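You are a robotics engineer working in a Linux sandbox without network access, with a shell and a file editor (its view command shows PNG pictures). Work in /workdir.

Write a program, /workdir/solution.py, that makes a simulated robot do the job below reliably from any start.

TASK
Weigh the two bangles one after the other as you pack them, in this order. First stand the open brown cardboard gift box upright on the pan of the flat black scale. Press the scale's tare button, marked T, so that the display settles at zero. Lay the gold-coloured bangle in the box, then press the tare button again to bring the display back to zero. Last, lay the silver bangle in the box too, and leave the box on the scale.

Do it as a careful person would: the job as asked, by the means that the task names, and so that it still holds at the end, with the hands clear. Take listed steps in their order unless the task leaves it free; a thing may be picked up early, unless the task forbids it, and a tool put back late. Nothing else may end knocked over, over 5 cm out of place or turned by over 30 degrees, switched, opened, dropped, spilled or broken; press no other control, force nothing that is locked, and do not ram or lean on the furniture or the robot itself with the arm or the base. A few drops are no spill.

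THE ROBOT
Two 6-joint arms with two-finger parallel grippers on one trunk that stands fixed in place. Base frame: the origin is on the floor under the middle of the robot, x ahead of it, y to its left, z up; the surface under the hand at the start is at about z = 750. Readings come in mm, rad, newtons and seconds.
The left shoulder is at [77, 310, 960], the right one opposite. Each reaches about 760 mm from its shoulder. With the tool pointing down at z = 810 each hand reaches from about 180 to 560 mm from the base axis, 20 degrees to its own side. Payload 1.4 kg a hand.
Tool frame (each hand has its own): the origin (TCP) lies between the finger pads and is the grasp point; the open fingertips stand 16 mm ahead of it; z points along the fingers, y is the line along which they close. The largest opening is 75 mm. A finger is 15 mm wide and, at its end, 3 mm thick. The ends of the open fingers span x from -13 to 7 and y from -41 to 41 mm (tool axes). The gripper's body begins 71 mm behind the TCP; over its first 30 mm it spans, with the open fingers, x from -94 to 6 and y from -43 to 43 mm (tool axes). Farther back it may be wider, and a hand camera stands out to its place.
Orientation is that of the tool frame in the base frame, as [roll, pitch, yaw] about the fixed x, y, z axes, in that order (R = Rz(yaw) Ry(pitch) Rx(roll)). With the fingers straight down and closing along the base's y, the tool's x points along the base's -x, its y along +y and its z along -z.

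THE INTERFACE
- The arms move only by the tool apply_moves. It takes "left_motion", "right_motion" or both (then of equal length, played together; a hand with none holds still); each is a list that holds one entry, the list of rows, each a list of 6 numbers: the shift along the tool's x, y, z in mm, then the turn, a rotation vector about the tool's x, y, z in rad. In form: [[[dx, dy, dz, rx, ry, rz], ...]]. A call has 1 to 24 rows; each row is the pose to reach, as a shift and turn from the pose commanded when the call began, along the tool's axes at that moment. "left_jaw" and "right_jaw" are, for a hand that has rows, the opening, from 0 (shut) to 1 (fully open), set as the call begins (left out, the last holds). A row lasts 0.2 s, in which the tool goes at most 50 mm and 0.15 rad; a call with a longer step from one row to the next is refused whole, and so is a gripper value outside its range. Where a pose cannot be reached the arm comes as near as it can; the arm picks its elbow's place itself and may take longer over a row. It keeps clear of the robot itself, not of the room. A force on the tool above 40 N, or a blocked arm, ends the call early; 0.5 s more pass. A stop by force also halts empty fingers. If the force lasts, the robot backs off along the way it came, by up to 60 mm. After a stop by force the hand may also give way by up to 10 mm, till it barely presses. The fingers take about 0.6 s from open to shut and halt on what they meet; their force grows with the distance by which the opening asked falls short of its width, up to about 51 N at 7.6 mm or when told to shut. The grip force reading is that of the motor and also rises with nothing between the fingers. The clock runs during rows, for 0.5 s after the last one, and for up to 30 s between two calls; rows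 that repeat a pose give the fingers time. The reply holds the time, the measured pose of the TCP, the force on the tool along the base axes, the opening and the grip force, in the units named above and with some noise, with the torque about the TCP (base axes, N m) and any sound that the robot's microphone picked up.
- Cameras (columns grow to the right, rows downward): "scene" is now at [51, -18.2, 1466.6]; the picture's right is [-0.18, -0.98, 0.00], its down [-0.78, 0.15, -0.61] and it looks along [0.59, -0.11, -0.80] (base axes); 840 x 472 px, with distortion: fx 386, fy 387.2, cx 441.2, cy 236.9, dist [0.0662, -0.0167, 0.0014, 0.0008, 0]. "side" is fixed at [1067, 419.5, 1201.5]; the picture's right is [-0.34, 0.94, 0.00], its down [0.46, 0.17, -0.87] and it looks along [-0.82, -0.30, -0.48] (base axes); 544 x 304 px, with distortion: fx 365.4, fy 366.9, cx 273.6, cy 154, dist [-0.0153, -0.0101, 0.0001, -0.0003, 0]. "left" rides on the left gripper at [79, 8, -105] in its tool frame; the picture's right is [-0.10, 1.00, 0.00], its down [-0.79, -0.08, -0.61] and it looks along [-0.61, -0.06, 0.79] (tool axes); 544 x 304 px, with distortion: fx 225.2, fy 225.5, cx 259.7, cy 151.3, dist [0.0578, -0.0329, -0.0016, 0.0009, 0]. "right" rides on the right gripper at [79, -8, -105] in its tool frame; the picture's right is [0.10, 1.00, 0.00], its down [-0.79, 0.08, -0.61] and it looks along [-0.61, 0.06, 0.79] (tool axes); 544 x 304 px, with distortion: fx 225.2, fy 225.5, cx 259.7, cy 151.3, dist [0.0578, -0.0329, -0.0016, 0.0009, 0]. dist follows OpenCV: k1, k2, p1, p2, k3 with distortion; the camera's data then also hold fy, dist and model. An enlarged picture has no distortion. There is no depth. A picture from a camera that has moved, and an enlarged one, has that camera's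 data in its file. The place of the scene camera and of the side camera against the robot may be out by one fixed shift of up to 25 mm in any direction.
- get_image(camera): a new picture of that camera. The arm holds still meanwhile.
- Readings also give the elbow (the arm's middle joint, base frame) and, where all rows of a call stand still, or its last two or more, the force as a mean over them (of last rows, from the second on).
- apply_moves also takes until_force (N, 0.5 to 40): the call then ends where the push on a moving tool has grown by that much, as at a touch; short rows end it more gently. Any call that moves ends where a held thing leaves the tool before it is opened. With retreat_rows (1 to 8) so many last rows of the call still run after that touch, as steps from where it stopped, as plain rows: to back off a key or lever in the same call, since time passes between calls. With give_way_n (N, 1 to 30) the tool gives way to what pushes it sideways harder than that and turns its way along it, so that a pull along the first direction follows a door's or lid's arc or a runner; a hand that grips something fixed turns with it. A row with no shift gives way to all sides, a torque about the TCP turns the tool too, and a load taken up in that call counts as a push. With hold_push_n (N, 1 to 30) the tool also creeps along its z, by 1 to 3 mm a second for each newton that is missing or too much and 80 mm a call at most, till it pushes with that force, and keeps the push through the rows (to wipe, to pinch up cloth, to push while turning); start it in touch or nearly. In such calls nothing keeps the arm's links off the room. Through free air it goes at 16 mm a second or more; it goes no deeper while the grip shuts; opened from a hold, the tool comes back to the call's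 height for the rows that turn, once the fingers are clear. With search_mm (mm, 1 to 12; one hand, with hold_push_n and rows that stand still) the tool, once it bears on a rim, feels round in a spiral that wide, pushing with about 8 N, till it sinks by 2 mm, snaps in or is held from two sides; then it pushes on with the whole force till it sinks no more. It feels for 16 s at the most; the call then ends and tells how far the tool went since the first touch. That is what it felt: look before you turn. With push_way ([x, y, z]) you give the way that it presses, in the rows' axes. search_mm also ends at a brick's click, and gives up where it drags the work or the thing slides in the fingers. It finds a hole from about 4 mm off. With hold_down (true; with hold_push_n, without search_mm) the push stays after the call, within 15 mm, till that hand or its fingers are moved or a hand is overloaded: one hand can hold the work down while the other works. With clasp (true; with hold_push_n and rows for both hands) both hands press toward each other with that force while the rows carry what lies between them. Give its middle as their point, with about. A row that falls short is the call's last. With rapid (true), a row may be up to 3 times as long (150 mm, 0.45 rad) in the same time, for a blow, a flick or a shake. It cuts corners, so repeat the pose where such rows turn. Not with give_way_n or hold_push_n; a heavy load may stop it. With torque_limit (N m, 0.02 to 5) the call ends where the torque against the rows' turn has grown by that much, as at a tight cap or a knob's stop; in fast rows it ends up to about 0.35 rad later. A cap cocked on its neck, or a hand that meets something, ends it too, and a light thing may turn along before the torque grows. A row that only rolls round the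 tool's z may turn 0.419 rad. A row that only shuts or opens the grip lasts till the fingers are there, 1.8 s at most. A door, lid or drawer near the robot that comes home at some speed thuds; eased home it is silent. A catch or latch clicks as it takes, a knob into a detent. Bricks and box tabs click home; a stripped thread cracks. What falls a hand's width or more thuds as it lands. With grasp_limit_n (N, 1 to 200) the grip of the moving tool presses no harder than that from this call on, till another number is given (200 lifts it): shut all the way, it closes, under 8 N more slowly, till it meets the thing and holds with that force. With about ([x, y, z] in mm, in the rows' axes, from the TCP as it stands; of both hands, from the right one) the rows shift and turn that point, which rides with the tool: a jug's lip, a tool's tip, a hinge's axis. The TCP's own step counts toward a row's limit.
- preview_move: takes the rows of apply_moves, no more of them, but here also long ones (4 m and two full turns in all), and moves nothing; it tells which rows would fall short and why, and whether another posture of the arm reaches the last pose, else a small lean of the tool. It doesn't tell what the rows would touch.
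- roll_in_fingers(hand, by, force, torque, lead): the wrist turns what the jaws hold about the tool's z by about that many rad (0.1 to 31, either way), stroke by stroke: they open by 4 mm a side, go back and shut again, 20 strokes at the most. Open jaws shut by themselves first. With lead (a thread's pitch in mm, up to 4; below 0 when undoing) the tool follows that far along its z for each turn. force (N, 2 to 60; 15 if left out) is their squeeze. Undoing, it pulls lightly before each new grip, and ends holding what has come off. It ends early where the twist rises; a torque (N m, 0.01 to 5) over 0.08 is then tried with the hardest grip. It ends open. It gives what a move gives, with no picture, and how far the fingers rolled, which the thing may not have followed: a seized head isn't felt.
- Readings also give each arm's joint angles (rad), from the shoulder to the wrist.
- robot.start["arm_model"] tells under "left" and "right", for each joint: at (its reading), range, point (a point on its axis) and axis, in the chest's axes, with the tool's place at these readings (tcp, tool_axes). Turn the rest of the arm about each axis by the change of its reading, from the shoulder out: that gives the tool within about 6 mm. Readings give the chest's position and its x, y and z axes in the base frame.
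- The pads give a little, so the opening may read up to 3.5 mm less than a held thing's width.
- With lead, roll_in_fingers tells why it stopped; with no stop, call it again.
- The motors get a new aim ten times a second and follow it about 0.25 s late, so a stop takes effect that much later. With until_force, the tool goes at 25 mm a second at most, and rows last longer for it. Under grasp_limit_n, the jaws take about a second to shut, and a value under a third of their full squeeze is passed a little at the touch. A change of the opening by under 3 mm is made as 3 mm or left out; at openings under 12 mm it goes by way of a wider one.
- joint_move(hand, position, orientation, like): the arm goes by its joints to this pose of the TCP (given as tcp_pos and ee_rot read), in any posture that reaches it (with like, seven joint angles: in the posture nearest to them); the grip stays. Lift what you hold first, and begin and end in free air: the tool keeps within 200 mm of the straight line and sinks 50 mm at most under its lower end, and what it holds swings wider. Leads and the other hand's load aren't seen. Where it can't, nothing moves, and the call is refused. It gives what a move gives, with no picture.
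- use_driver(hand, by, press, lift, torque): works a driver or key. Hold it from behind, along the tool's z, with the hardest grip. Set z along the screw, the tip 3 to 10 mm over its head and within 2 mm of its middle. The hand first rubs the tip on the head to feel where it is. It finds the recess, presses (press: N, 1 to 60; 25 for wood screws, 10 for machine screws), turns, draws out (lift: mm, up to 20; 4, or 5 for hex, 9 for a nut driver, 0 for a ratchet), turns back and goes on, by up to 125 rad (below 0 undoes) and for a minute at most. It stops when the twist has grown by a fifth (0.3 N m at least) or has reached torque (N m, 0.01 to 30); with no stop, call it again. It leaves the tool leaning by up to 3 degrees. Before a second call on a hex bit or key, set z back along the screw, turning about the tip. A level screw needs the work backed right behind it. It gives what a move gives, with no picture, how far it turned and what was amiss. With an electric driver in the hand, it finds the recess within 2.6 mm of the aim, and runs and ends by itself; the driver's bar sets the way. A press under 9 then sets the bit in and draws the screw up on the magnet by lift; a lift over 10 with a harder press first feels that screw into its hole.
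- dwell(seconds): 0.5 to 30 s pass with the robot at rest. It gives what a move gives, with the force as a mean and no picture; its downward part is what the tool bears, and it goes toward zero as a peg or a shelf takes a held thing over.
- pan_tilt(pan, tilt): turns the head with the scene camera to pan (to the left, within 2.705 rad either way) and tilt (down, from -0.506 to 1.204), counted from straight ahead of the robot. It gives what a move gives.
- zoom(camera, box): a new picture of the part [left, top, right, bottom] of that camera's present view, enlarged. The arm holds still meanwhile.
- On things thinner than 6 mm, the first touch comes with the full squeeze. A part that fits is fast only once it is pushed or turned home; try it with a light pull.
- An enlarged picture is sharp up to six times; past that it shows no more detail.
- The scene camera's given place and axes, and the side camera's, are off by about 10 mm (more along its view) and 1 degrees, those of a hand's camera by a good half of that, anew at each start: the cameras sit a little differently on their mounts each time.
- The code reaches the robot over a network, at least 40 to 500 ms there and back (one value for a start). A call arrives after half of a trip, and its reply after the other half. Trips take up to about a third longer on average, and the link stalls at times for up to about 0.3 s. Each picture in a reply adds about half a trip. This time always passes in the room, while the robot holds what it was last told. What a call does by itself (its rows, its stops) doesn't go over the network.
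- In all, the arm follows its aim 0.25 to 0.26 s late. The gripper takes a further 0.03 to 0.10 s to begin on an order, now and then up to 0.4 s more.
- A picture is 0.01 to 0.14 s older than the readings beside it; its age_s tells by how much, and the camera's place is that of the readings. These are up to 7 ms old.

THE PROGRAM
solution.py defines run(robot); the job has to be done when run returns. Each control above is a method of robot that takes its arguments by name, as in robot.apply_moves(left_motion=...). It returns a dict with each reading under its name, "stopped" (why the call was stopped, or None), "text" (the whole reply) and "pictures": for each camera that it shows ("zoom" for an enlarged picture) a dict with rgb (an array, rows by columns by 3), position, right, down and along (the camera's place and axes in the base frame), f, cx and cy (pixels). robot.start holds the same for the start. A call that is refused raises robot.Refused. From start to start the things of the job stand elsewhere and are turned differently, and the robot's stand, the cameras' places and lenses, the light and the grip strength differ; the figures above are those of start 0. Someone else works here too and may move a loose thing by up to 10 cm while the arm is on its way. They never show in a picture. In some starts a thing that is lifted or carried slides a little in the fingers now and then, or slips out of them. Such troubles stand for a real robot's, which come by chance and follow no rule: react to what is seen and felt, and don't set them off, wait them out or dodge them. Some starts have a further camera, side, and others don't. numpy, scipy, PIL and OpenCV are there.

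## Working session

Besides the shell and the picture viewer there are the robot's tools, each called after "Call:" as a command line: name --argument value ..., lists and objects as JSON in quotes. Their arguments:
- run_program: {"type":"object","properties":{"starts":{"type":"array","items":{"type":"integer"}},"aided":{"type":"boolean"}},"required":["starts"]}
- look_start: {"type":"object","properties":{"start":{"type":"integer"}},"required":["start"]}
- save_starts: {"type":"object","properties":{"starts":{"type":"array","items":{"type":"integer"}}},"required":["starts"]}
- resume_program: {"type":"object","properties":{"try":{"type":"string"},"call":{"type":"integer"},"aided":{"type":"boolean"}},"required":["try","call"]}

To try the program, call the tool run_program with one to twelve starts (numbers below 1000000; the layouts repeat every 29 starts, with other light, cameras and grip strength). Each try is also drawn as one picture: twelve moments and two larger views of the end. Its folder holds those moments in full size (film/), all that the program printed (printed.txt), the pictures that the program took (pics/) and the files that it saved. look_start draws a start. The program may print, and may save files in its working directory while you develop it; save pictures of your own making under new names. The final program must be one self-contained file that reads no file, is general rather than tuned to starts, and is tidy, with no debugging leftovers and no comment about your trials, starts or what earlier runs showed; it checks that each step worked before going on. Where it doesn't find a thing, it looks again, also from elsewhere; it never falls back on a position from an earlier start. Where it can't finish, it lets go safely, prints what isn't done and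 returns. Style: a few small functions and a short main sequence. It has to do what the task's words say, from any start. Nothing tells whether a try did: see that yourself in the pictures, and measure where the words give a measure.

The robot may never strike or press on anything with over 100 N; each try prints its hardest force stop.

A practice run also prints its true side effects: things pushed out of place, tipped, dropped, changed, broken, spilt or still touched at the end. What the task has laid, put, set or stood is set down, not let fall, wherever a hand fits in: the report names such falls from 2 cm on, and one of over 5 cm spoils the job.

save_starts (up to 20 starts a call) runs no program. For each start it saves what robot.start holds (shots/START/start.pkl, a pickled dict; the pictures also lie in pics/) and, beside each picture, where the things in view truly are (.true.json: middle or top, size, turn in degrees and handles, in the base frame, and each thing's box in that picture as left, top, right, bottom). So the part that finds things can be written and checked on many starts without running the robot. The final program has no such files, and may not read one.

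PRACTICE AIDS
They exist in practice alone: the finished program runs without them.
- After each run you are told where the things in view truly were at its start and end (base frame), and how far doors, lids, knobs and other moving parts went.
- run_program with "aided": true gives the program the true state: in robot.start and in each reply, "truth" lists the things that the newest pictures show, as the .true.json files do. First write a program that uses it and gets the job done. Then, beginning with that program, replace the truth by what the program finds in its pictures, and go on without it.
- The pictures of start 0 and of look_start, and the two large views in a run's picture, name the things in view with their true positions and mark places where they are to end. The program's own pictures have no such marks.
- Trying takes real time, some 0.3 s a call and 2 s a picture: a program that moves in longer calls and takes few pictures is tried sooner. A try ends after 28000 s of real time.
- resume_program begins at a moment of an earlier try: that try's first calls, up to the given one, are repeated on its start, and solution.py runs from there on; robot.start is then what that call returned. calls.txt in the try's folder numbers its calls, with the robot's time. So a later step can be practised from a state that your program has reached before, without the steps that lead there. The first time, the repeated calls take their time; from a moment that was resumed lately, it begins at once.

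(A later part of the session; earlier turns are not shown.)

```bash
cd /workdir && ls && cat src/10_geom.py src/20_vision.py
```

```text
base.py
dat.py
dev.py
e1.py
e2.py
fits.pkl
ims.pkl
kin.py
mont.py
pics
runs
shots
solution.py
src
start0
t1.py
t2.py
t3.py
t4.py
t5.py
t6.py
t7.py
tab.py
v
"""Weigh two bangles into a gift box on a kitchen scale, taring after the box and after the first bangle.

Things are found by fitting their outlines to pictures: roughly with the head camera, then closely
with the camera of the hand that works, relative to that hand's own fingertips.
"""
from collections import namedtuple

import cv2
import numpy as np
from scipy.ndimage import gaussian_filter1d, maximum_filter
from scipy.spatial.transform import Rotation

X, Y, Z = np.eye(3)
DOWN = np.diag([-1.0, 1.0, -1.0])

# Sizes in mm. Each thing's own frame lies in the middle of its underside, the scale's on its top.
TABLE_Z, SCALE_HEIGHT = 750.0, 18.0
BOX_HALF, BOX_HEIGHT, BOX_WALL = 45.0, 28.0, 1.5
RING_RADIUS, RING_TUBE = 33.1, 2.5
PAN = np.array([0.0, 18.0, 0.0])
DISPLAY = np.array([0.0, -85.0, 0.0])
BUTTON = np.array([55.0, -85.0, 3.0])
TIP = np.array([1.0, 0.0, 16.0])
FULL_OPENING = 75.0


class Trouble(Exception):
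    """A step of the job could not be done."""


def rot(vector):
    return cv2.Rodrigues(np.asarray(vector, float))[0]


def rotvec(matrix):
    return Rotation.from_matrix(matrix).as_rotvec()


def unit(v):
    return v / np.maximum(np.linalg.norm(v, axis=-1, keepdims=True), 1e-9)


def flat(v):
    return v * [1, 1, 0]


def heading(v):
    return np.arctan2(v[1], v[0])


def levelling(up):
    """The least turn that brings the direction `up` to the vertical."""
    return rot(unit(np.cross(up, Z)) * np.arccos(np.clip(up[2], -1, 1)))


class Pose(namedtuple("Pose", "p R")):
    """A place and an orientation. `a @ b` chains poses, `a(points)` maps points out of a's frame."""

    def __call__(self, points):
        return np.asarray(points, float) @ self.R.T + self.p

    def __matmul__(self, other):
        return Pose(self(other.p), self.R @ other.R)

    def inverse(self):
        return Pose(-self.R.T @ self.p, self.R.T)

    def moved(self, shift):
        return Pose(self.p + shift, self.R)

    def turned(self, turn, about):
        return Pose(about + turn @ (self.p - about), turn @ self.R)

    def tilt(self):
        return np.arccos(np.clip(abs(self.R[2, 2]), 0, 1))


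def upright(place, yaw=0.0):
    return Pose(np.asarray(place, float), rot(yaw * Z))


# ---------------------------------------------------------------- outlines of the things

def polyline(corners, spacing, weight=1.0):
    """Rows (point, tangent, weight) along a line that has the brighter side on its right, seen from above."""
    corners, rows = np.asarray(corners, float), []
    for a, b in zip(corners, corners[1:]):
        n = max(1, int(np.linalg.norm(b - a) / spacing))
        rows += [np.r_[a + (b - a) * (k + 0.5) / n, unit(b - a), weight] for k in range(n)]
    return np.array(rows)


def rectangle(half_x, half_y):
    return np.array([[half_x, -half_y, 0], [half_x, half_y, 0], [-half_x, half_y, 0],
                     [-half_x, -half_y, 0], [half_x, -half_y, 0]])


def box_outline(eye):
    """The upper and lower edges of those faces of the walls that can be seen from `eye`."""
    inner, rows = BOX_HALF - BOX_WALL, []
    for out in (X, Y, -X, -Y):
        along = np.cross(Z, out) * (inner - 3)
        outside = eye @ out > BOX_HALF
        middle, way = (out * BOX_HALF, -along) if outside else (out * inner, along)
        rim = polyline([middle - way + BOX_HEIGHT * Z, middle + way + BOX_HEIGHT * Z], 4)
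        foot = polyline([middle + way, middle - way], 6, 0.3)
        if not outside:
            foot[:, 2] = BOX_WALL
            through = foot[:, :3] + (eye - foot[:, :3]) * (BOX_HEIGHT - BOX_WALL) / (eye[2] - BOX_WALL)
            foot = foot[np.abs(through[:, :2]).max(axis=1) < inner - 2]
        rows += [rim, foot]
    return np.vstack(rows)


def scale_outline(eye):
    """The rounded plate, the display and the stem and bar of the T."""
    arc = np.linspace(0, np.pi / 2, 4)
    corners = [[sx * 65 + 20 * np.cos(a + k * np.pi / 2), sy * 90 + 20 * np.sin(a + k * np.pi / 2), 0]
               for k, (sx, sy) in enumerate([(1, 1), (-1, 1), (-1, -1), (1, -1)]) for a in arc]
    plate = polyline(corners + corners[:1], 9)
    facing = np.sum(np.cross(plate[:, 3:6], Z) * (eye - plate[:, :3]), axis=1) > 0
    plate[:, 2] = np.where(facing, -3.5, -0.5)
    plate[facing, 6] = 0.1
    letter = [[[-1, -4, 0], [-1, 2, 0]], [[1, 2, 0], [1, -4, 0]], [[-3.5, 4.6, 0], [3.5, 4.6, 0]]]
    return np.vstack([plate, polyline(DISPLAY + rectangle(30.3, 12.2)[::-1], 4)]
                     + [polyline(BUTTON + stroke, 1.9, 2.0) for stroke in letter])


def ring_outline(eye):
    """The middle line of a bangle's tube."""
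    a = np.linspace(0, 2 * np.pi, 61)
    return polyline(np.c_[RING_RADIUS * np.cos(a), RING_RADIUS * np.sin(a), np.full(61, RING_TUBE)], 10)


def finger_outline(eye):
    """The edges round the tips of the open fingers, in the tool's frame, as the hand's camera sees them."""
    edge = np.array([[-24, 0.5, -6], [-4.7, 0.3, 16], [7, 0.3, 16], [7, 2.9, 16], [7, 6.4, -4]])
    edge += Y * FULL_OPENING / 2
    return np.vstack([polyline(edge[::-1], 1.2), polyline(edge * [1, -1, 1], 1.2)])


def finger_solids(opening):
    """Convex pieces that enclose the fingers and the gripper's body with a little to spare, in the tool's frame."""
    cuts = [[[x, y, z] for x in (back, 8) for y in (-1, thick)]
            for z, back, thick in ((17, -6, 4), (-18, -37, 11), (-70, -95, 31))]
    pieces = [np.array(a + b) + Y * opening / 2 for a, b in zip(cuts, cuts[1:])]
    body = np.array([[x, y, z] for x in (-95, 8) for y in (-45, 45) for z in (-68, -90)])
    return pieces + [piece * [1, -1, 1] for piece in pieces] + [body]


# tint: weights of log red, green and blue in which the thing stands out; tube: half width of a ridge, 0 for edges;
# level: height of its main outline; turns: the yaws at which it looks different; contrast: the least step that counts.
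Kind = namedtuple("Kind", "name outline tint tube level size turns contrast")
GREY = (0.4, 0.4, 0.2)
BOX = Kind("box", box_outline, GREY, 0, BOX_HEIGHT, 70, np.radians(np.arange(0, 90, 6)), 0.10)
SCALE = Kind("scale", scale_outline, GREY, 0, 0, 140, np.radians(np.arange(0, 360, 5)), 0.25)
GOLD = Kind("gold bangle", ring_outline, (0.6, 0, -1.0), RING_TUBE, RING_TUBE, 45, [0.0], 0.12)
SILVER = Kind("silver bangle", ring_outline, (-0.8, 0, 1.0), RING_TUBE, RING_TUBE, 45, [0.0], 0.10)
FINGERS = Kind("fingers", finger_outline, GREY, 0, 0, 50, [0.0], 0.12)


# ---------------------------------------------------------------- pictures

def sample(image, at, outside=np.nan):
    at = at.astype(np.float32)
    return cv2.remap(image, at[..., 0], at[..., 1], cv2.INTER_LINEAR,
                     borderMode=cv2.BORDER_CONSTANT, borderValue=(outside,) * 3)


def camera_pose(picture):
    axes = np.c_[picture["right"], picture["down"], picture["along"]]
    return Pose(np.array(picture["position"], float), Rotation.from_matrix(axes).as_matrix())


class View:
    """An undistorted picture with its camera. What the fingers hide is blanked to NaN."""

    def __init__(self, picture, camera=None):
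        self.camera = camera or camera_pose(picture)
        self.f, self.centre = picture["f"], np.array([picture["cx"], picture["cy"]])
        self.logs = np.log(cv2.GaussianBlur(picture["rgb"].astype(np.float32), (0, 0), 0.6) + 8)

    def project(self, points):
        q = self.camera.inverse()(points)
        return self.f * q[..., :2] / np.maximum(q[..., 2:], 1) + self.centre

    def blank(self, solid):
        mask = np.zeros(self.logs.shape[:2], np.uint8)
        cv2.fillConvexPoly(mask, cv2.convexHull(self.project(solid).astype(np.int32)), 1)
        self.logs[mask > 0] = np.nan

    def channel(self, tint):
        return self.logs @ np.array(tint, np.float32)

    def plan(self, tint, frame, half_x, half_y, step):
        """The x-y plane of `frame` as seen square on, with x along the columns and y along the rows."""
        x, y = np.meshgrid(np.arange(-half_x, half_x + step / 2, step), np.arange(-half_y, half_y + step / 2, step))
        at = self.project(frame(np.dstack([x, y, 0 * x])))
        pixels = step * self.f / np.linalg.norm(frame.p - self.camera.p)
        image = self.channel(tint)
        return sample(cv2.GaussianBlur(image, (0, 0), 0.35 * pixels) if pixels > 1.5 else image, at)


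# ---------------------------------------------------------------- finding things

Fit = namedtuple("Fit", "pose match seen")


def edge_offsets(view, image, kind, pose, reach):
    """How far the picture's edges lie beside the outline at `pose`, looking `reach` mm to either side."""
    rows = kind.outline(pose.inverse()(view.camera.p))
    points, tangents = pose(rows[:, :3]), rows[:, 3:6] @ pose.R.T
    at = view.project(points)
    across = unit(view.project(points + 0.1 * tangents) - at)[:, ::-1] * [-1, 1]
    mm = view.camera.inverse()(points)[:, 2] / view.f
    step = 0.25
    offsets = np.arange(-reach - 6, reach + 6 + step / 2, step)
    lines = at[:, None] + across[:, None] * (offsets / mm[:, None])[..., None]
    beside = across[:, None, ::-1] * [1, -1] * (0.8 / mm)[:, None, None]
    profile = (sample(image, lines - beside) + sample(image, lines) + sample(image, lines + beside)) / 3
    blur = max(0.3, reach / 10, 0.5 * np.median(mm), 0.4 * kind.tube)
    gap = int(round(1.5 * (kind.tube or blur) / step))
    if kind.tube:
        ground = np.median(np.nan_to_num(profile, nan=np.nanmedian(image[::8, ::8])), axis=1, keepdims=True)
        profile = 3 * kind.contrast * np.tanh(np.maximum(profile - ground, -kind.contrast) / (3 * kind.contrast))
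    profile = gaussian_filter1d(profile, blur / step, axis=1, truncate=2)
    before, after = np.roll(profile, gap, axis=1), np.roll(profile, -gap, axis=1)
    response = profile - np.maximum(before, after) if kind.tube else after - before
    seen = np.isfinite(response[:, len(offsets) // 2])
    response = np.nan_to_num(response)
    peaks = (response >= np.roll(response, 1, axis=1)) & (response >= np.roll(response, -1, axis=1))
    best = np.argmax(peaks * (np.abs(offsets) <= reach) * response * np.exp(-0.7 * (offsets / reach) ** 2), axis=1)
    strength = response[np.arange(len(best)), best] * (np.abs(offsets[best]) <= reach)
    return points, across, mm, offsets[best], np.clip(strength / kind.contrast, 0, 1.5) * seen, rows[:, 6], seen


def refine(view, kind, start, reaches=(8, 8, 5, 5, 3, 3, 2, 1.5, 1.5), slack=(30, 30, 15, 0.08, 0.08, 0.3)):
    """Fits the outline to the picture in all six freedoms; `slack` is how far each is expected to be off."""
    image, pose = view.channel(kind.tint), start
    prior = np.diag(1 / np.array(slack, float))
    for reach in reaches:
        points, across, mm, offset, strength, weight, seen = edge_offsets(view, image, kind, pose, reach)
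        rays = view.camera.inverse()(points)
        normal = np.c_[across, -np.sum(across * rays[:, :2], axis=1) / rays[:, 2]] @ view.camera.R.T
        slope = np.c_[normal, np.cross(points - pose.p, normal)]
        drift = np.r_[start.p - pose.p, rotvec(start.R @ pose.R.T)]
        change = np.zeros(6)
        for scatter in (0.6 * reach, 0.35 * reach, 0.25 * reach, 0.2 * reach):
            w = np.sqrt(weight * strength) / (1 + ((offset - slope @ change) / scatter) ** 2) / (2 * scatter)
            change = np.linalg.lstsq(np.r_[slope * w[:, None], prior], np.r_[offset * w, prior @ drift], rcond=None)[0]
        pose = Pose(pose.p + change[:3], rot(change[3:]) @ pose.R)
    hit = np.minimum(strength, 1) * (np.abs(offset - slope @ change) < np.maximum(0.8, 0.7 * mm))
    return Fit(pose, (hit @ weight) / max(seen @ weight, 1e-6), (seen @ weight) / weight.sum())


def candidates(view, kind, around, radius, turns, count):
    """The likeliest level poses within `radius` of a place, by sliding the outline over a plan of that height."""
    step = 2.0 if kind is not SCALE else 3.0
    margin, half = int(1.2 * kind.size / step) + 1, int(radius / step)
    centre = around + kind.level * Z
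    extent = (margin + half) * step
    plan = view.plan(kind.tint, upright(centre), extent, extent, step)
    plan = cv2.GaussianBlur(plan, (5, 5), 0.7)
    shifted = lambda dx, dy: np.roll(plan, (-int(round(dy)), -int(round(dx))), axis=(0, 1))
    maps = []
    for a in np.arange(16) * np.pi / 8:
        gap = 2.6 if kind.tube else 1.3
        ahead, behind = shifted(gap * np.cos(a), gap * np.sin(a)), shifted(-gap * np.cos(a), -gap * np.sin(a))
        value = plan - np.maximum(ahead, behind) if kind.tube else ahead - behind
        value = np.abs(value) if kind is BOX else value
        maps.append(np.nan_to_num(np.tanh(value / (2.5 * kind.contrast)), nan=0.15))
    rows = kind.outline(1e4 * Z)
    rows = rows[np.abs(rows[:, 2] - kind.level) < 1]
    best, choice = np.full((2 * half + 1,) * 2, -np.inf), np.zeros((2 * half + 1,) * 2 + (2,))
    height = view.camera.p[2] - centre[2]
    for size in (0.97, 1, 1.03) if height > 450 else (0.86, 0.93, 1, 1.07, 1.15):
        for yaw in turns:
            cells = np.round(upright(0 * Z, yaw)(rows[:, :3])[:, :2] * size / step).astype(int) + margin
            ways = np.round((np.arctan2(-rows[:, 3], rows[:, 4]) + yaw) * 8 / np.pi).astype(int) % 16
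            score = sum(maps[k][y:y + 2 * half + 1, x:x + 2 * half + 1] for (x, y), k in zip(cells, ways))
            choice[score > best] = size, yaw
            best = np.maximum(best, score)
    peaks = np.argwhere(best == maximum_filter(best, 9))
    poses = []
    for y, x in sorted(peaks, key=lambda cell: -best[tuple(cell)])[:count]:
        size, yaw = choice[y, x]
        place = centre + step * np.array([x - half, y - half, 0])
        poses.append(upright(view.camera.p + (place - view.camera.p) / size - kind.level * Z, yaw))
    return poses


def merit(fit):
    return fit.match * min(1, 0.4 + fit.seen)


def locate(view, kind, around, radius, turns, count=5):
    """The best fit of that kind of thing near a place, at about that place's height."""
    def rank(fit):
        return merit(fit) - max(0, abs(fit.pose.p[2] - around[2]) - 25) / 50 - max(0, fit.pose.tilt() - 0.3)

    starts = candidates(view, kind, around, radius, turns, count)
    best = max((refine(view, kind, start) for start in starts), key=rank)
    for _ in range(2):
        if best.match < 0.93:
            start = upright(best.pose.p, heading(best.pose.R[:, 0]))
            nearby = [refine(view, kind, start.moved(rot(k * np.pi / 4 * Z) @ start.R[:, 0] * 11)) for k in range(8)]
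            best = max([best, refine(view, kind, best.pose)] + nearby, key=rank)
    return best._replace(match=best.match + rank(best) - merit(best))


def find(view, kind, expected, radius):
    """Tries the expected pose first, and searches round it if the thing isn't plainly there."""
    fit = refine(view, kind, expected)
    if fit.match > 0.9 and fit.seen > 0.5:
        return fit
    turns = heading(expected.R[:, 0]) + np.radians([-8, -4, 0, 4, 8]) if kind is SCALE else kind.turns
    return max(fit, locate(view, kind, expected.p, radius, turns), key=merit)


def believable(fit):
    return fit.match > 0.65 and fit.seen > 0.35


def shows_zero(view, scale):
    """Whether the display reads nought: True, False, or None if it can't be read."""
    plan = view.plan(GREY, scale @ upright(DISPLAY), 28, 11, 0.25)[::-1]
    if not np.isfinite(plan).all():
        return None
    ink = cv2.morphologyEx(plan, cv2.MORPH_BLACKHAT, np.ones((21, 21)))
    ink = ink / np.maximum(cv2.dilate(ink, np.ones((89, 41))), 0.3)
    outlines, links = cv2.findContours((ink > 0.5).astype(np.uint8), cv2.RETR_CCOMP, cv2.CHAIN_APPROX_SIMPLE)
    boxes = [cv2.boundingRect(outline) for outline in outlines]
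    glyphs = sorted((box[0], k) for k, box in enumerate(boxes) if links[0, k, 3] < 0 and box[3] > 30)
    if len(glyphs) < 2:
        return None
    first = glyphs[0][1]
    holes = [box[3] for k, box in enumerate(boxes) if links[0, k, 3] == first]
    return len(glyphs) == 2 and max(holes, default=0) > 0.55 * boxes[first][3]
```

```bash
cd /workdir && cat src/30_arm.py src/40_plan.py && cat dev.py dat.py mont.py t7.py
```

```text
# ---------------------------------------------------------------- arms and cameras

JOINTS = [0, 1, 3, 4, 5, 6]
HAND_HULL = np.array([[x, y, z] for x in (-94, 6) for y in (-46, 46) for z in (-71, -110)]
                     + [[x, y, z] for x in (62, 100) for y in (-25, 25) for z in (-88, -128)], float)
SHELF_FRONT, SHELF_TOP = 165.0, 915.0


def pointing(facing, pitch=0.0, roll=0.0):
    """Fingers down with the camera looking along `facing`; pitch leans them that way, roll toward the tool's y."""
    return rot(facing * Z) @ rot(roll * X) @ rot(-pitch * Y) @ DOWN


def enlarged(robot, name, picture, camera, points):
    """An enlarged picture of the part of a camera's view that holds these points."""
    q = camera.inverse()(points)
    at = picture["f"] * q[:, :2] / np.maximum(q[:, 2:], 20) + [picture["cx"], picture["cy"]]
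    frame = np.array(picture["rgb"].shape[1::-1], float)
    low, high = np.clip(at.min(axis=0), 0, frame), np.clip(at.max(axis=0), 0, frame)
    size = frame * np.clip(np.max((high - low) / frame), 1 / 6, 1)
    corner = np.clip((low + high - size) / 2, 0, frame - size)
    return robot.zoom(camera=name, box=[int(v) for v in np.r_[corner, corner + size]])["pictures"]["zoom"]


def disc(centre, radius):
    return np.array([centre + rot(k * np.pi / 4 * Z) @ X * radius for k in range(8)])


class Hand:
    """One arm with its gripper and camera.

    The joints are soft, so every move is asked relative to the pose last read. `lean` is the turn from the
    orientation that is read to the true one, as last seen against something level.
    """

    def __init__(self, robot, side):
        self.robot, self.side = robot, side
        model, chest = robot.start["arm_model"][side], np.array(robot.start["chest position"])
        self.zero, self.limits = np.array(model["at"])[JOINTS], np.array(model["range"])[JOINTS]
        self.points, self.axes = np.array(model["point"])[JOINTS] + chest, unit(np.array(model["axis"])[JOINTS])
        self.home = Pose(model["tcp"] + chest, Rotation.from_matrix(np.transpose(model["tool_axes"])).as_matrix())
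        self.base, self.lean = flat(self.points[0]), np.eye(3)
        self.note(robot.start)
        self.picture = robot.start["pictures"][side]
        self.mount = self.pose.inverse() @ camera_pose(self.picture)
        self.calibrated = False

    def note(self, reply):
        self.read = Pose(np.array(reply[self.side + "_tcp_pos"]),
                         Rotation.from_euler("xyz", reply[self.side + "_ee_rot"]).as_matrix())
        self.joints = np.array(reply[self.side + "_joint angles"])[JOINTS]
        self.opening, self.stopped = reply[self.side + "_width"], reply["stopped"]
        self.force = np.array(reply[self.side + "_force"])

    @property
    def pose(self):
        return Pose(self.read.p, self.lean @ self.read.R)

    def forward(self, q):
        """Tool places, orientations and Jacobians for rows of joint angles."""
        R, t, axes, points = np.tile(np.eye(3), (len(q), 1, 1)), np.zeros((len(q), 3)), [], []
        for axis, point, angle in zip(self.axes, self.points, (q - self.zero).T):
            axes.append(R @ axis)
            points.append(R @ point + t)
            R = R @ Rotation.from_rotvec(np.outer(angle, axis)).as_matrix()
            t = points[-1] - R @ point
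        p, axes = R @ self.home.p + t, np.stack(axes, axis=1)
        swing = np.cross(axes, p[:, None] - np.stack(points, axis=1))
        return p, R @ self.home.R, np.concatenate([swing, 200 * axes], axis=2)

    def solve(self, poses):
        """Joint angles that come nearest to these poses, and by how many mm they miss."""
        p, R = np.array([pose.p for pose in poses]), self.lean.T @ np.array([pose.R for pose in poses])
        bearing = np.arctan2(*(p - self.base).T[1::-1])
        twist = (bearing - np.arctan2(R[:, 1, 1], R[:, 0, 1]) + 1.5 * np.pi) % (2 * np.pi) - np.pi
        q = np.tile([0, 0.7, 1.3, 0.9, np.pi / 2, 0], (len(p), 1))
        q[:, 0], q[:, 5] = bearing * self.axes[0, 2], twist * self.axes[0, 2]
        for _ in range(25):
            q = np.clip(q, self.limits[:, 0] + 0.03, self.limits[:, 1] - 0.03)
            q[:, 2] = np.maximum(q[:, 2], 0.45)
            at, turned, slopes = self.forward(q)
            miss = np.c_[p - at, 200 * rotvec(R @ turned.transpose(0, 2, 1))]
            change = np.linalg.solve(slopes @ slopes.transpose(0, 2, 1) + 30 * np.eye(6), slopes @ miss[..., None])[..., 0]
            solved, q = q, q + change / np.maximum(1, np.abs(change).max(axis=1, keepdims=True) / 0.4)
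        return solved, np.linalg.norm(miss, axis=1)

    def strain(self, poses):
        """A cost for each pose: 0 if easy, more near the arm's limits, infinite if out of reach or in the way."""
        q, miss = self.solve(poses)
        room = np.minimum(q - self.limits[:, 0], self.limits[:, 1] - q)[:, [0, 1, 3, 4, 5]].min(axis=1)
        hull = np.array([pose(HAND_HULL) for pose in poses])
        shelf = np.maximum(hull[..., 0] - SHELF_FRONT, hull[..., 2] - SHELF_TOP).min(axis=1)
        table = hull[..., 2].min(axis=1) - TABLE_Z - SCALE_HEIGHT
        cost = (40 * np.maximum(0, 0.85 - q[:, 2]) + 60 * np.maximum(0, 0.2 - room)
                + 0.5 * np.maximum(0, 40 - shelf) + np.maximum(0, 20 - table))
        return np.where((miss < 1) & (shelf > 0) & (table > 3), cost, np.inf)

    def play(self, poses, opening=None, **options):
        """Runs through the poses, a row each; false if the move was stopped."""
        for first in range(0, len(poses), 24):
            back = self.pose.inverse()
            rows = [np.r_[step.p, rotvec(step.R)].tolist() for step in (back @ pose for pose in poses[first:first + 24])]
            order = {self.side + "_motion": [rows], **options}
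            if opening is not None:
                order[self.side + "_jaw"] = opening / FULL_OPENING
            self.note(self.robot.apply_moves(**order))
            if self.stopped:
                return False
        return True

    def go(self, goal, stride=20.0, **options):
        """A straight move with `stride` mm to a row."""
        start, turn = self.pose, rotvec(goal.R @ self.pose.R.T)
        n = int(max(np.linalg.norm(goal.p - start.p) / stride, np.linalg.norm(turn) / 0.08)) + 1
        return self.play([Pose(start.p + (goal.p - start.p) * k / n, rot(turn * k / n) @ start.R)
                          for k in range(1, n + 1)], **options)

    def settle(self, goal, within=1.5):
        """Nudges the tool until its reading agrees with the goal."""
        for _ in range(3):
            if np.linalg.norm(goal.p - self.pose.p) < within or not self.go(goal):
                break
        return not self.stopped

    def grip(self, opening, rows=3, **options):
        return self.play([self.pose] * rows, opening, **options)

    def route(self, goal):
        """Poses along the way that the joints take to the goal, with the height changing evenly."""
        share = np.linspace(0, 1, 200)
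        p, R, _ = self.forward(self.joints + np.outer(share, self.solve([goal])[0][0] - self.joints))
        p += np.outer(1 - share, self.read.p - p[0])
        p[:, 2] = np.linspace(p[0, 2], p[-1, 2], len(p))
        return [Pose(place, self.lean @ turned) for place, turned in zip(p, R)]

    def follow(self, route, stride=35.0, **options):
        """Plays a finely drawn route in rows of about `stride` mm, easing in and out."""
        length = np.cumsum([0] + [max(np.linalg.norm(b.p - a.p), 380 * np.linalg.norm(rotvec(a.R.T @ b.R)))
                                  for a, b in zip(route, route[1:])])
        n = int(1.2 * length[-1] / stride) + 1
        share = np.arange(1, n + 1) / n
        marks = (share - 0.2 * np.sin(2 * np.pi * share) / (2 * np.pi)) * length[-1]
        return self.play([route[k] for k in np.minimum(np.searchsorted(length, marks), len(route) - 1)], **options)

    def travel(self, goal, **options):
        """Takes the empty hand to a pose, well above the things on the way."""
        route = self.route(goal)
        places = np.array([pose.p for pose in route])
        away = np.minimum(*(np.linalg.norm(flat(places - end), axis=1) for end in places[[0, -1]]))
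        lift = np.clip(TABLE_Z + 130 - places[:, 2], 0, 0.7 * away)
        if not self.follow([pose.moved(up * Z) for pose, up in zip(route, lift)], **options):
            raise Trouble(f"the {self.side} arm was stopped on its way: {self.stopped}")

    def rise(self, height):
        """Lifts the tool to that height, drawing it in a little where the arm is nearly straight."""
        inward = unit(flat(self.base - self.pose.p)) * (0.25 if self.joints[2] < 1 else 0)
        for _ in range(2):
            if height - self.pose.p[2] > 5:
                self.go(self.pose.moved((Z + inward) * (height - self.pose.p[2])))

    def park(self):
        """Folds the arm away to its own side, out of the head camera's view."""
        bearing = 1.2 * np.sign(self.base[1])
        goal = Pose(self.base + rot(bearing * Z) @ X * 230 + (TABLE_Z + 250) * Z, pointing(bearing))
        if np.linalg.norm(goal.p - self.pose.p) > 30:
            self.rise(TABLE_Z + 100)
            self.travel(goal, opening=FULL_OPENING)

    def calibrate(self):
        """Finds where the camera really sits on the hand, from a picture of the open fingertips."""
        rows = finger_outline(None)
        around = np.vstack([rows[:, :3] + 14 * way for way in (X, -X, Y, -Y)])
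        view = View(enlarged(self.robot, self.side, self.picture, self.mount, around), self.mount)
        fit = max((refine(view, FINGERS, upright(depth * self.mount.R[:, 2]), (10, 10, 8, 5, 5, 3, 3, 2, 1.5, 1, 1),
                          (4, 4, 6, 0.01, 0.01, 0.01)) for depth in (0, -12, 12)), key=merit)
        if fit.match > 0.8:
            self.mount, self.calibrated = fit.pose.inverse() @ self.mount, True

    def view(self, points):
        camera = self.pose @ self.mount
        view = View(enlarged(self.robot, self.side, self.picture, camera, points), camera)
        for solid in finger_solids(self.opening):
            view.blank(self.pose(solid))
        return view

    def level(self, pose):
        """Takes a thing that was just seen to be level, and corrects `lean` by it."""
        if pose.tilt() > 0.16:
            return pose
        turn = levelling(pose.R[:, 2])
        self.lean = turn @ self.lean
        return pose.turned(turn, self.pose.p)

    def see(self, kind, expected, radius):
        """The pose of a thing within `radius` of where it is expected, or None."""
        view = self.view(disc(expected.p + kind.level * Z, kind.size + min(radius, 60)))
        fit = find(view, kind, expected, radius)
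        return self.level(fit.pose) if believable(fit) else None


class Head:
    """The scene camera, levelled and set to the table's height by the scale once that is found."""

    def __init__(self, robot):
        self.robot, self.picture = robot, robot.start["pictures"]["scene"]
        self.lean, self.shift, self.aim = np.eye(3), np.zeros(3), None

    def turn(self, pan, tilt):
        if self.aim != (pan, tilt):
            self.robot.pan_tilt(pan=float(pan), tilt=float(tilt))
            self.aim = (pan, tilt)
        height, width = self.picture["rgb"].shape[:2]
        picture = self.robot.zoom(camera="scene", box=[0, 0, width, height])["pictures"]["zoom"]
        self.read = camera_pose(picture)
        return View(picture, self.camera)

    @property
    def camera(self):
        return Pose(self.read.p + self.shift, self.lean @ self.read.R)

    def view(self, points):
        return View(enlarged(self.robot, "scene", self.picture, self.camera, points), self.camera)

    def see(self, kind, expected, radius):
        fit = find(self.view(disc(expected.p + kind.level * Z, kind.size + radius)), kind, expected, radius)
        return fit.pose if believable(fit) else None

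    def search(self, kind, heights, near):
        """Looks over the table for a thing, turning the head to other sides if need be."""
        pan = round(heading(near), 1)
        for aim in ((pan, 0.95), (pan + 0.7, 1.05), (pan - 0.7, 1.05)):
            view = self.turn(*aim)
            fits = [refine(view, kind, start) for z in heights
                    for start in candidates(view, kind, np.array([480.0, 150.0, z]), 620, kind.turns, 8)]
            for fit in sorted(fits, key=merit, reverse=True)[:4]:
                pose = self.see(kind, fit.pose, 25) if fit.match > 0.25 else None
                if pose is not None:
                    return pose
        raise Trouble(f"the {kind.name} is nowhere to be seen")

    def level(self, scale):
        turn = levelling(scale.R[:, 2])
        scale = scale.turned(turn, self.camera.p)
        shift = (TABLE_Z + SCALE_HEIGHT - scale.p[2]) * Z
        self.lean, self.shift = turn @ self.lean, self.shift + shift
        return scale.moved(shift)


# ---------------------------------------------------------------- grasps and where to set things down

# side: the thing's middle lies toward the tool's +y (1) or -y (-1); pitch: the fingers' lean along the wall they pinch.
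Hold = namedtuple("Hold", "side pitch")
BOX_OPENING, RING_OPENING = 24.0, 24.0


def pinch(kind, hold, facing, roll=0.0):
    """The tool's pose in a thing's frame when the fingers straddle its wall; a roll leans them toward its middle."""
    R = pointing(0, hold.pitch, hold.side * roll)
    if kind is BOX:
        low = (BOX_OPENING / 2 + 3) * np.sin(roll) + 6 * np.sin(hold.pitch)
        tip = np.array([0, -hold.side * (BOX_HALF - BOX_WALL / 2 - 8 * np.tan(roll)), low + max(3, 8 - 12 * roll)])
    else:
        tip = np.array([0, -hold.side * RING_RADIUS, 6 * np.sin(hold.pitch)])
    return upright(0 * Z, facing) @ Pose(tip - R @ TIP, R)


def tipped(tool, hold, roll):
    """The tool rolled about its fingertips so that the far side of what it holds is raised."""
    return tool.turned(rot(np.cross(tool.R[:, 1], Z) * hold.side * roll), tool(TIP))


def cheapest(hand, options):
    """Of (cost, tool pose, ...) options, the best with the arm's strain added, or None if none can be reached."""
    costs = hand.strain([option[1] for option in options]) + [option[0] for option in options]
    best = int(np.argmin(costs))
    return (costs[best],) + tuple(options[best][1:]) if np.isfinite(costs[best]) else None


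def box_picks(box, hold):
    return [(0.3 * degrees + 3 * (degrees > 0), box @ grasp, grasp)
            for wall in range(4) for degrees in range(0, 55, 5)
            for grasp in [pinch(BOX, hold, wall * np.pi / 2, np.radians(degrees))]]


def box_settings(scale, hold, packer):
    """Ways to stand the box on the pan; they favour a corner toward the arm that is to pack it."""
    pan, grasp = scale(PAN), pinch(BOX, hold, 0)
    toward = flat(packer.base - pan)
    stretch = np.clip((np.linalg.norm(toward) - 480) / 60, 0, 1)
    options = []
    for yaw in np.radians(np.arange(0, 360, 7.5)):
        box = upright(pan + 6 * stretch * unit(toward), yaw)
        skew = np.degrees(abs((yaw - heading(toward)) % (np.pi / 2) - np.pi / 4))
        options += [(0.3 * stretch * skew + 0.8 * degrees, tipped(box @ grasp, hold, np.radians(degrees)), box, np.radians(degrees))
                    for degrees in (0, 5, 10, 15)]
    return options


def ring_picks(ring, hold, others):
    """Ways round a bangle; they favour room for the outer finger from the `others`, each (kind, pose)."""
    options = []
    for facing in np.radians(np.arange(0, 360, 10)):
        grasp = pinch(GOLD, hold, facing)
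        finger = (ring @ grasp)([[x, -hold.side * (RING_OPENING / 2 + 4), 16] for x in (7, -5, -18)])
        gaps = [50.0]
        for kind, pose in others:
            at = np.abs(pose.inverse()(finger)[:, :2])
            gaps.append(np.min((at - (85, 110)).max(axis=1) if kind is SCALE else np.linalg.norm(at, axis=1) - 37))
        options.append((2 * max(0, 15 - min(gaps)), ring @ grasp, grasp))
    return options


def ring_settings(box, hold):
    """Ways to lay a bangle in the box with the outer finger in a corner, where there is room for it."""
    options = []
    for corner in np.arange(4) * np.pi / 2 + np.pi / 4:
        for skew in (-20, -10, 0, 10):
            ring = box @ upright(rot(corner * Z) @ Y * hold.side * 1.5 + BOX_WALL * Z, corner + hold.side * np.radians(skew))
            options += [(0.4 * abs(skew + 5) + degrees, tipped(ring @ pinch(GOLD, hold, 0), hold, np.radians(degrees)), ring, np.radians(degrees))
                        for degrees in range(0, 21, 2)]
    return options


def plan_transfer(hands, holds, picks, settings):
    """The hand and hold for which both the pick and the setting down are easiest."""
    plans = []
    for hand in hands:
        for hold in holds:
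            pick = cheapest(hand, picks(hold))
            setting = pick and cheapest(hand, settings(hold))
            if setting:
                plans.append((pick[0] + setting[0] + 8 * hold.pitch, hand, hold))
    if not plans:
        raise Trouble("it is out of reach")
    return min(plans, key=lambda plan: plan[0])[1:]


import glob
from dat import *
for f in sorted(glob.glob('/workdir/src/[0-9]*.py')): exec(compile(open(f).read(),f,'exec'))
np.set_printoptions(precision=1,suppress=True,linewidth=160)
def draw(img,view,kind,pose,col=(0,255,0),k=1):
    rows=kind.outline(pose.inverse()(view.camera.p))
    for u,v in view.project(pose(rows[:,:3])):
        if abs(u)<3000 and abs(v)<3000: cv2.circle(img,(int(((u+.5)*k-.5)*16),int(((v+.5)*k-.5)*16)),16,col,-1,cv2.LINE_AA,4)
def tool(r,side): return Pose(np.array(r[side+'_tcp_pos']),Rotation.from_euler('xyz',r[side+'_ee_rot']).as_matrix())
def truepose(T,kind):
    t=T[{'box':'gift box','scale':'kitchen scale','gold bangle':'brass bangle','silver bangle':'silver bangle'}[kind.name]]
    return upright([*t['centre'][:2],768 if kind is SCALE else 750],np.radians(t['yaw']))
def mount(start,side): return tool(start,side).inverse()@camera_pose(start['pictures'][side])
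import pickle,json,glob,cv2,numpy as np
from mont import mont
def load(run): return pickle.load(open(f'runs/{run}/log.pkl','rb'))
def pic(r): return list(r['pictures'].values())[0]
def bgr(r): return cv2.cvtColor(pic(r)['rgb'],cv2.COLOR_RGB2BGR)
def things(start):
    T={}
    for f in glob.glob(f'shots/{start%29}/pics/*.true.json'):
        for t in json.load(open(f))['things']:
            if 'centre' in t: T[t['name']]=t
    return T
import sys,cv2,numpy as np
def mont(files,out,cols=2,scale=1.0,labels=None):
    ims=[cv2.imread(f) if isinstance(f,str) else f for f in files]
    ims=[cv2.resize(i,None,fx=scale,fy=scale,interpolation=cv2.INTER_AREA if scale<1 else cv2.INTER_CUBIC) for i in ims]
    h=max(i.shape[0] for i in ims); w=max(i.shape[1] for i in ims)
    rows=(len(ims)+cols-1)//cols
    M=np.zeros((rows*h,cols*w,3),np.uint8)
    for k,i in enumerate(ims):
        if labels: cv2.putText(i,str(labels[k]),(5,18),cv2.FONT_HERSHEY_SIMPLEX,0.55,(0,0,255),2)
        M[(k//cols)*h:(k//cols)*h+i.shape[0],(k%cols)*w:(k%cols)*w+i.shape[1]]=i
    cv2.imwrite(out,M)
from dev import *
import time
class Rb: pass
for s in range(29):
    rb=Rb(); rb.start=pickle.load(open(f'shots/{s}/start.pkl','rb')); T=things(s)
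    H=[Hand(rb,'left'),Hand(rb,'right')]
    sc,box,g,sv=[truepose(T,k) for k in (SCALE,BOX,GOLD,SILVER)]
    t0=time.time()
    packer=min(H,key=lambda h:max(np.linalg.norm(flat(p-h.base)) for p in (sc(PAN),g.p,sv.p)))
    h,hold=plan_transfer(H,[Hold(sd,np.radians(p)) for sd in (1,-1) for p in range(0,45,5)],lambda ho:box_picks(box,ho),lambda ho:box_settings(sc,ho,packer))
    a=cheapest(h,box_picks(box,hold)); b=cheapest(h,box_settings(sc,hold,packer))
    rl=lambda P:np.degrees(np.arcsin(abs(P.R[2,1])))
    o=f'{s} box {h.side[0]} side {hold.side} pitch {np.degrees(hold.pitch):.0f} pick {a[0]:.0f} roll {rl(a[1]):.0f} set {b[0]:.0f} roll {rl(b[1]):.0f} q3 {h.solve([a[1],b[1]])[0][:,2].round(2).tolist()}'
    for r,ot in ((g,sv),(sv,g)):
        pk=lambda ho:ring_picks(r,ho,[(SCALE,sc),(GOLD,ot)])
        h,hold=plan_transfer(H,[Hold(1,0),Hold(-1,0)],pk,lambda ho:ring_settings(b[2],ho))
        c=cheapest(h,pk(hold)); d=cheapest(h,ring_settings(b[2],hold))
        o+=f' | {h.side[0]} {hold.side} {c[0]:.0f} {d[0]:.0f} roll {rl(d[1]):.0f} q6 {h.solve([d[1]])[0][0,5]:.1f}'
    print(o,f't{time.time()-t0:.1f}')
```

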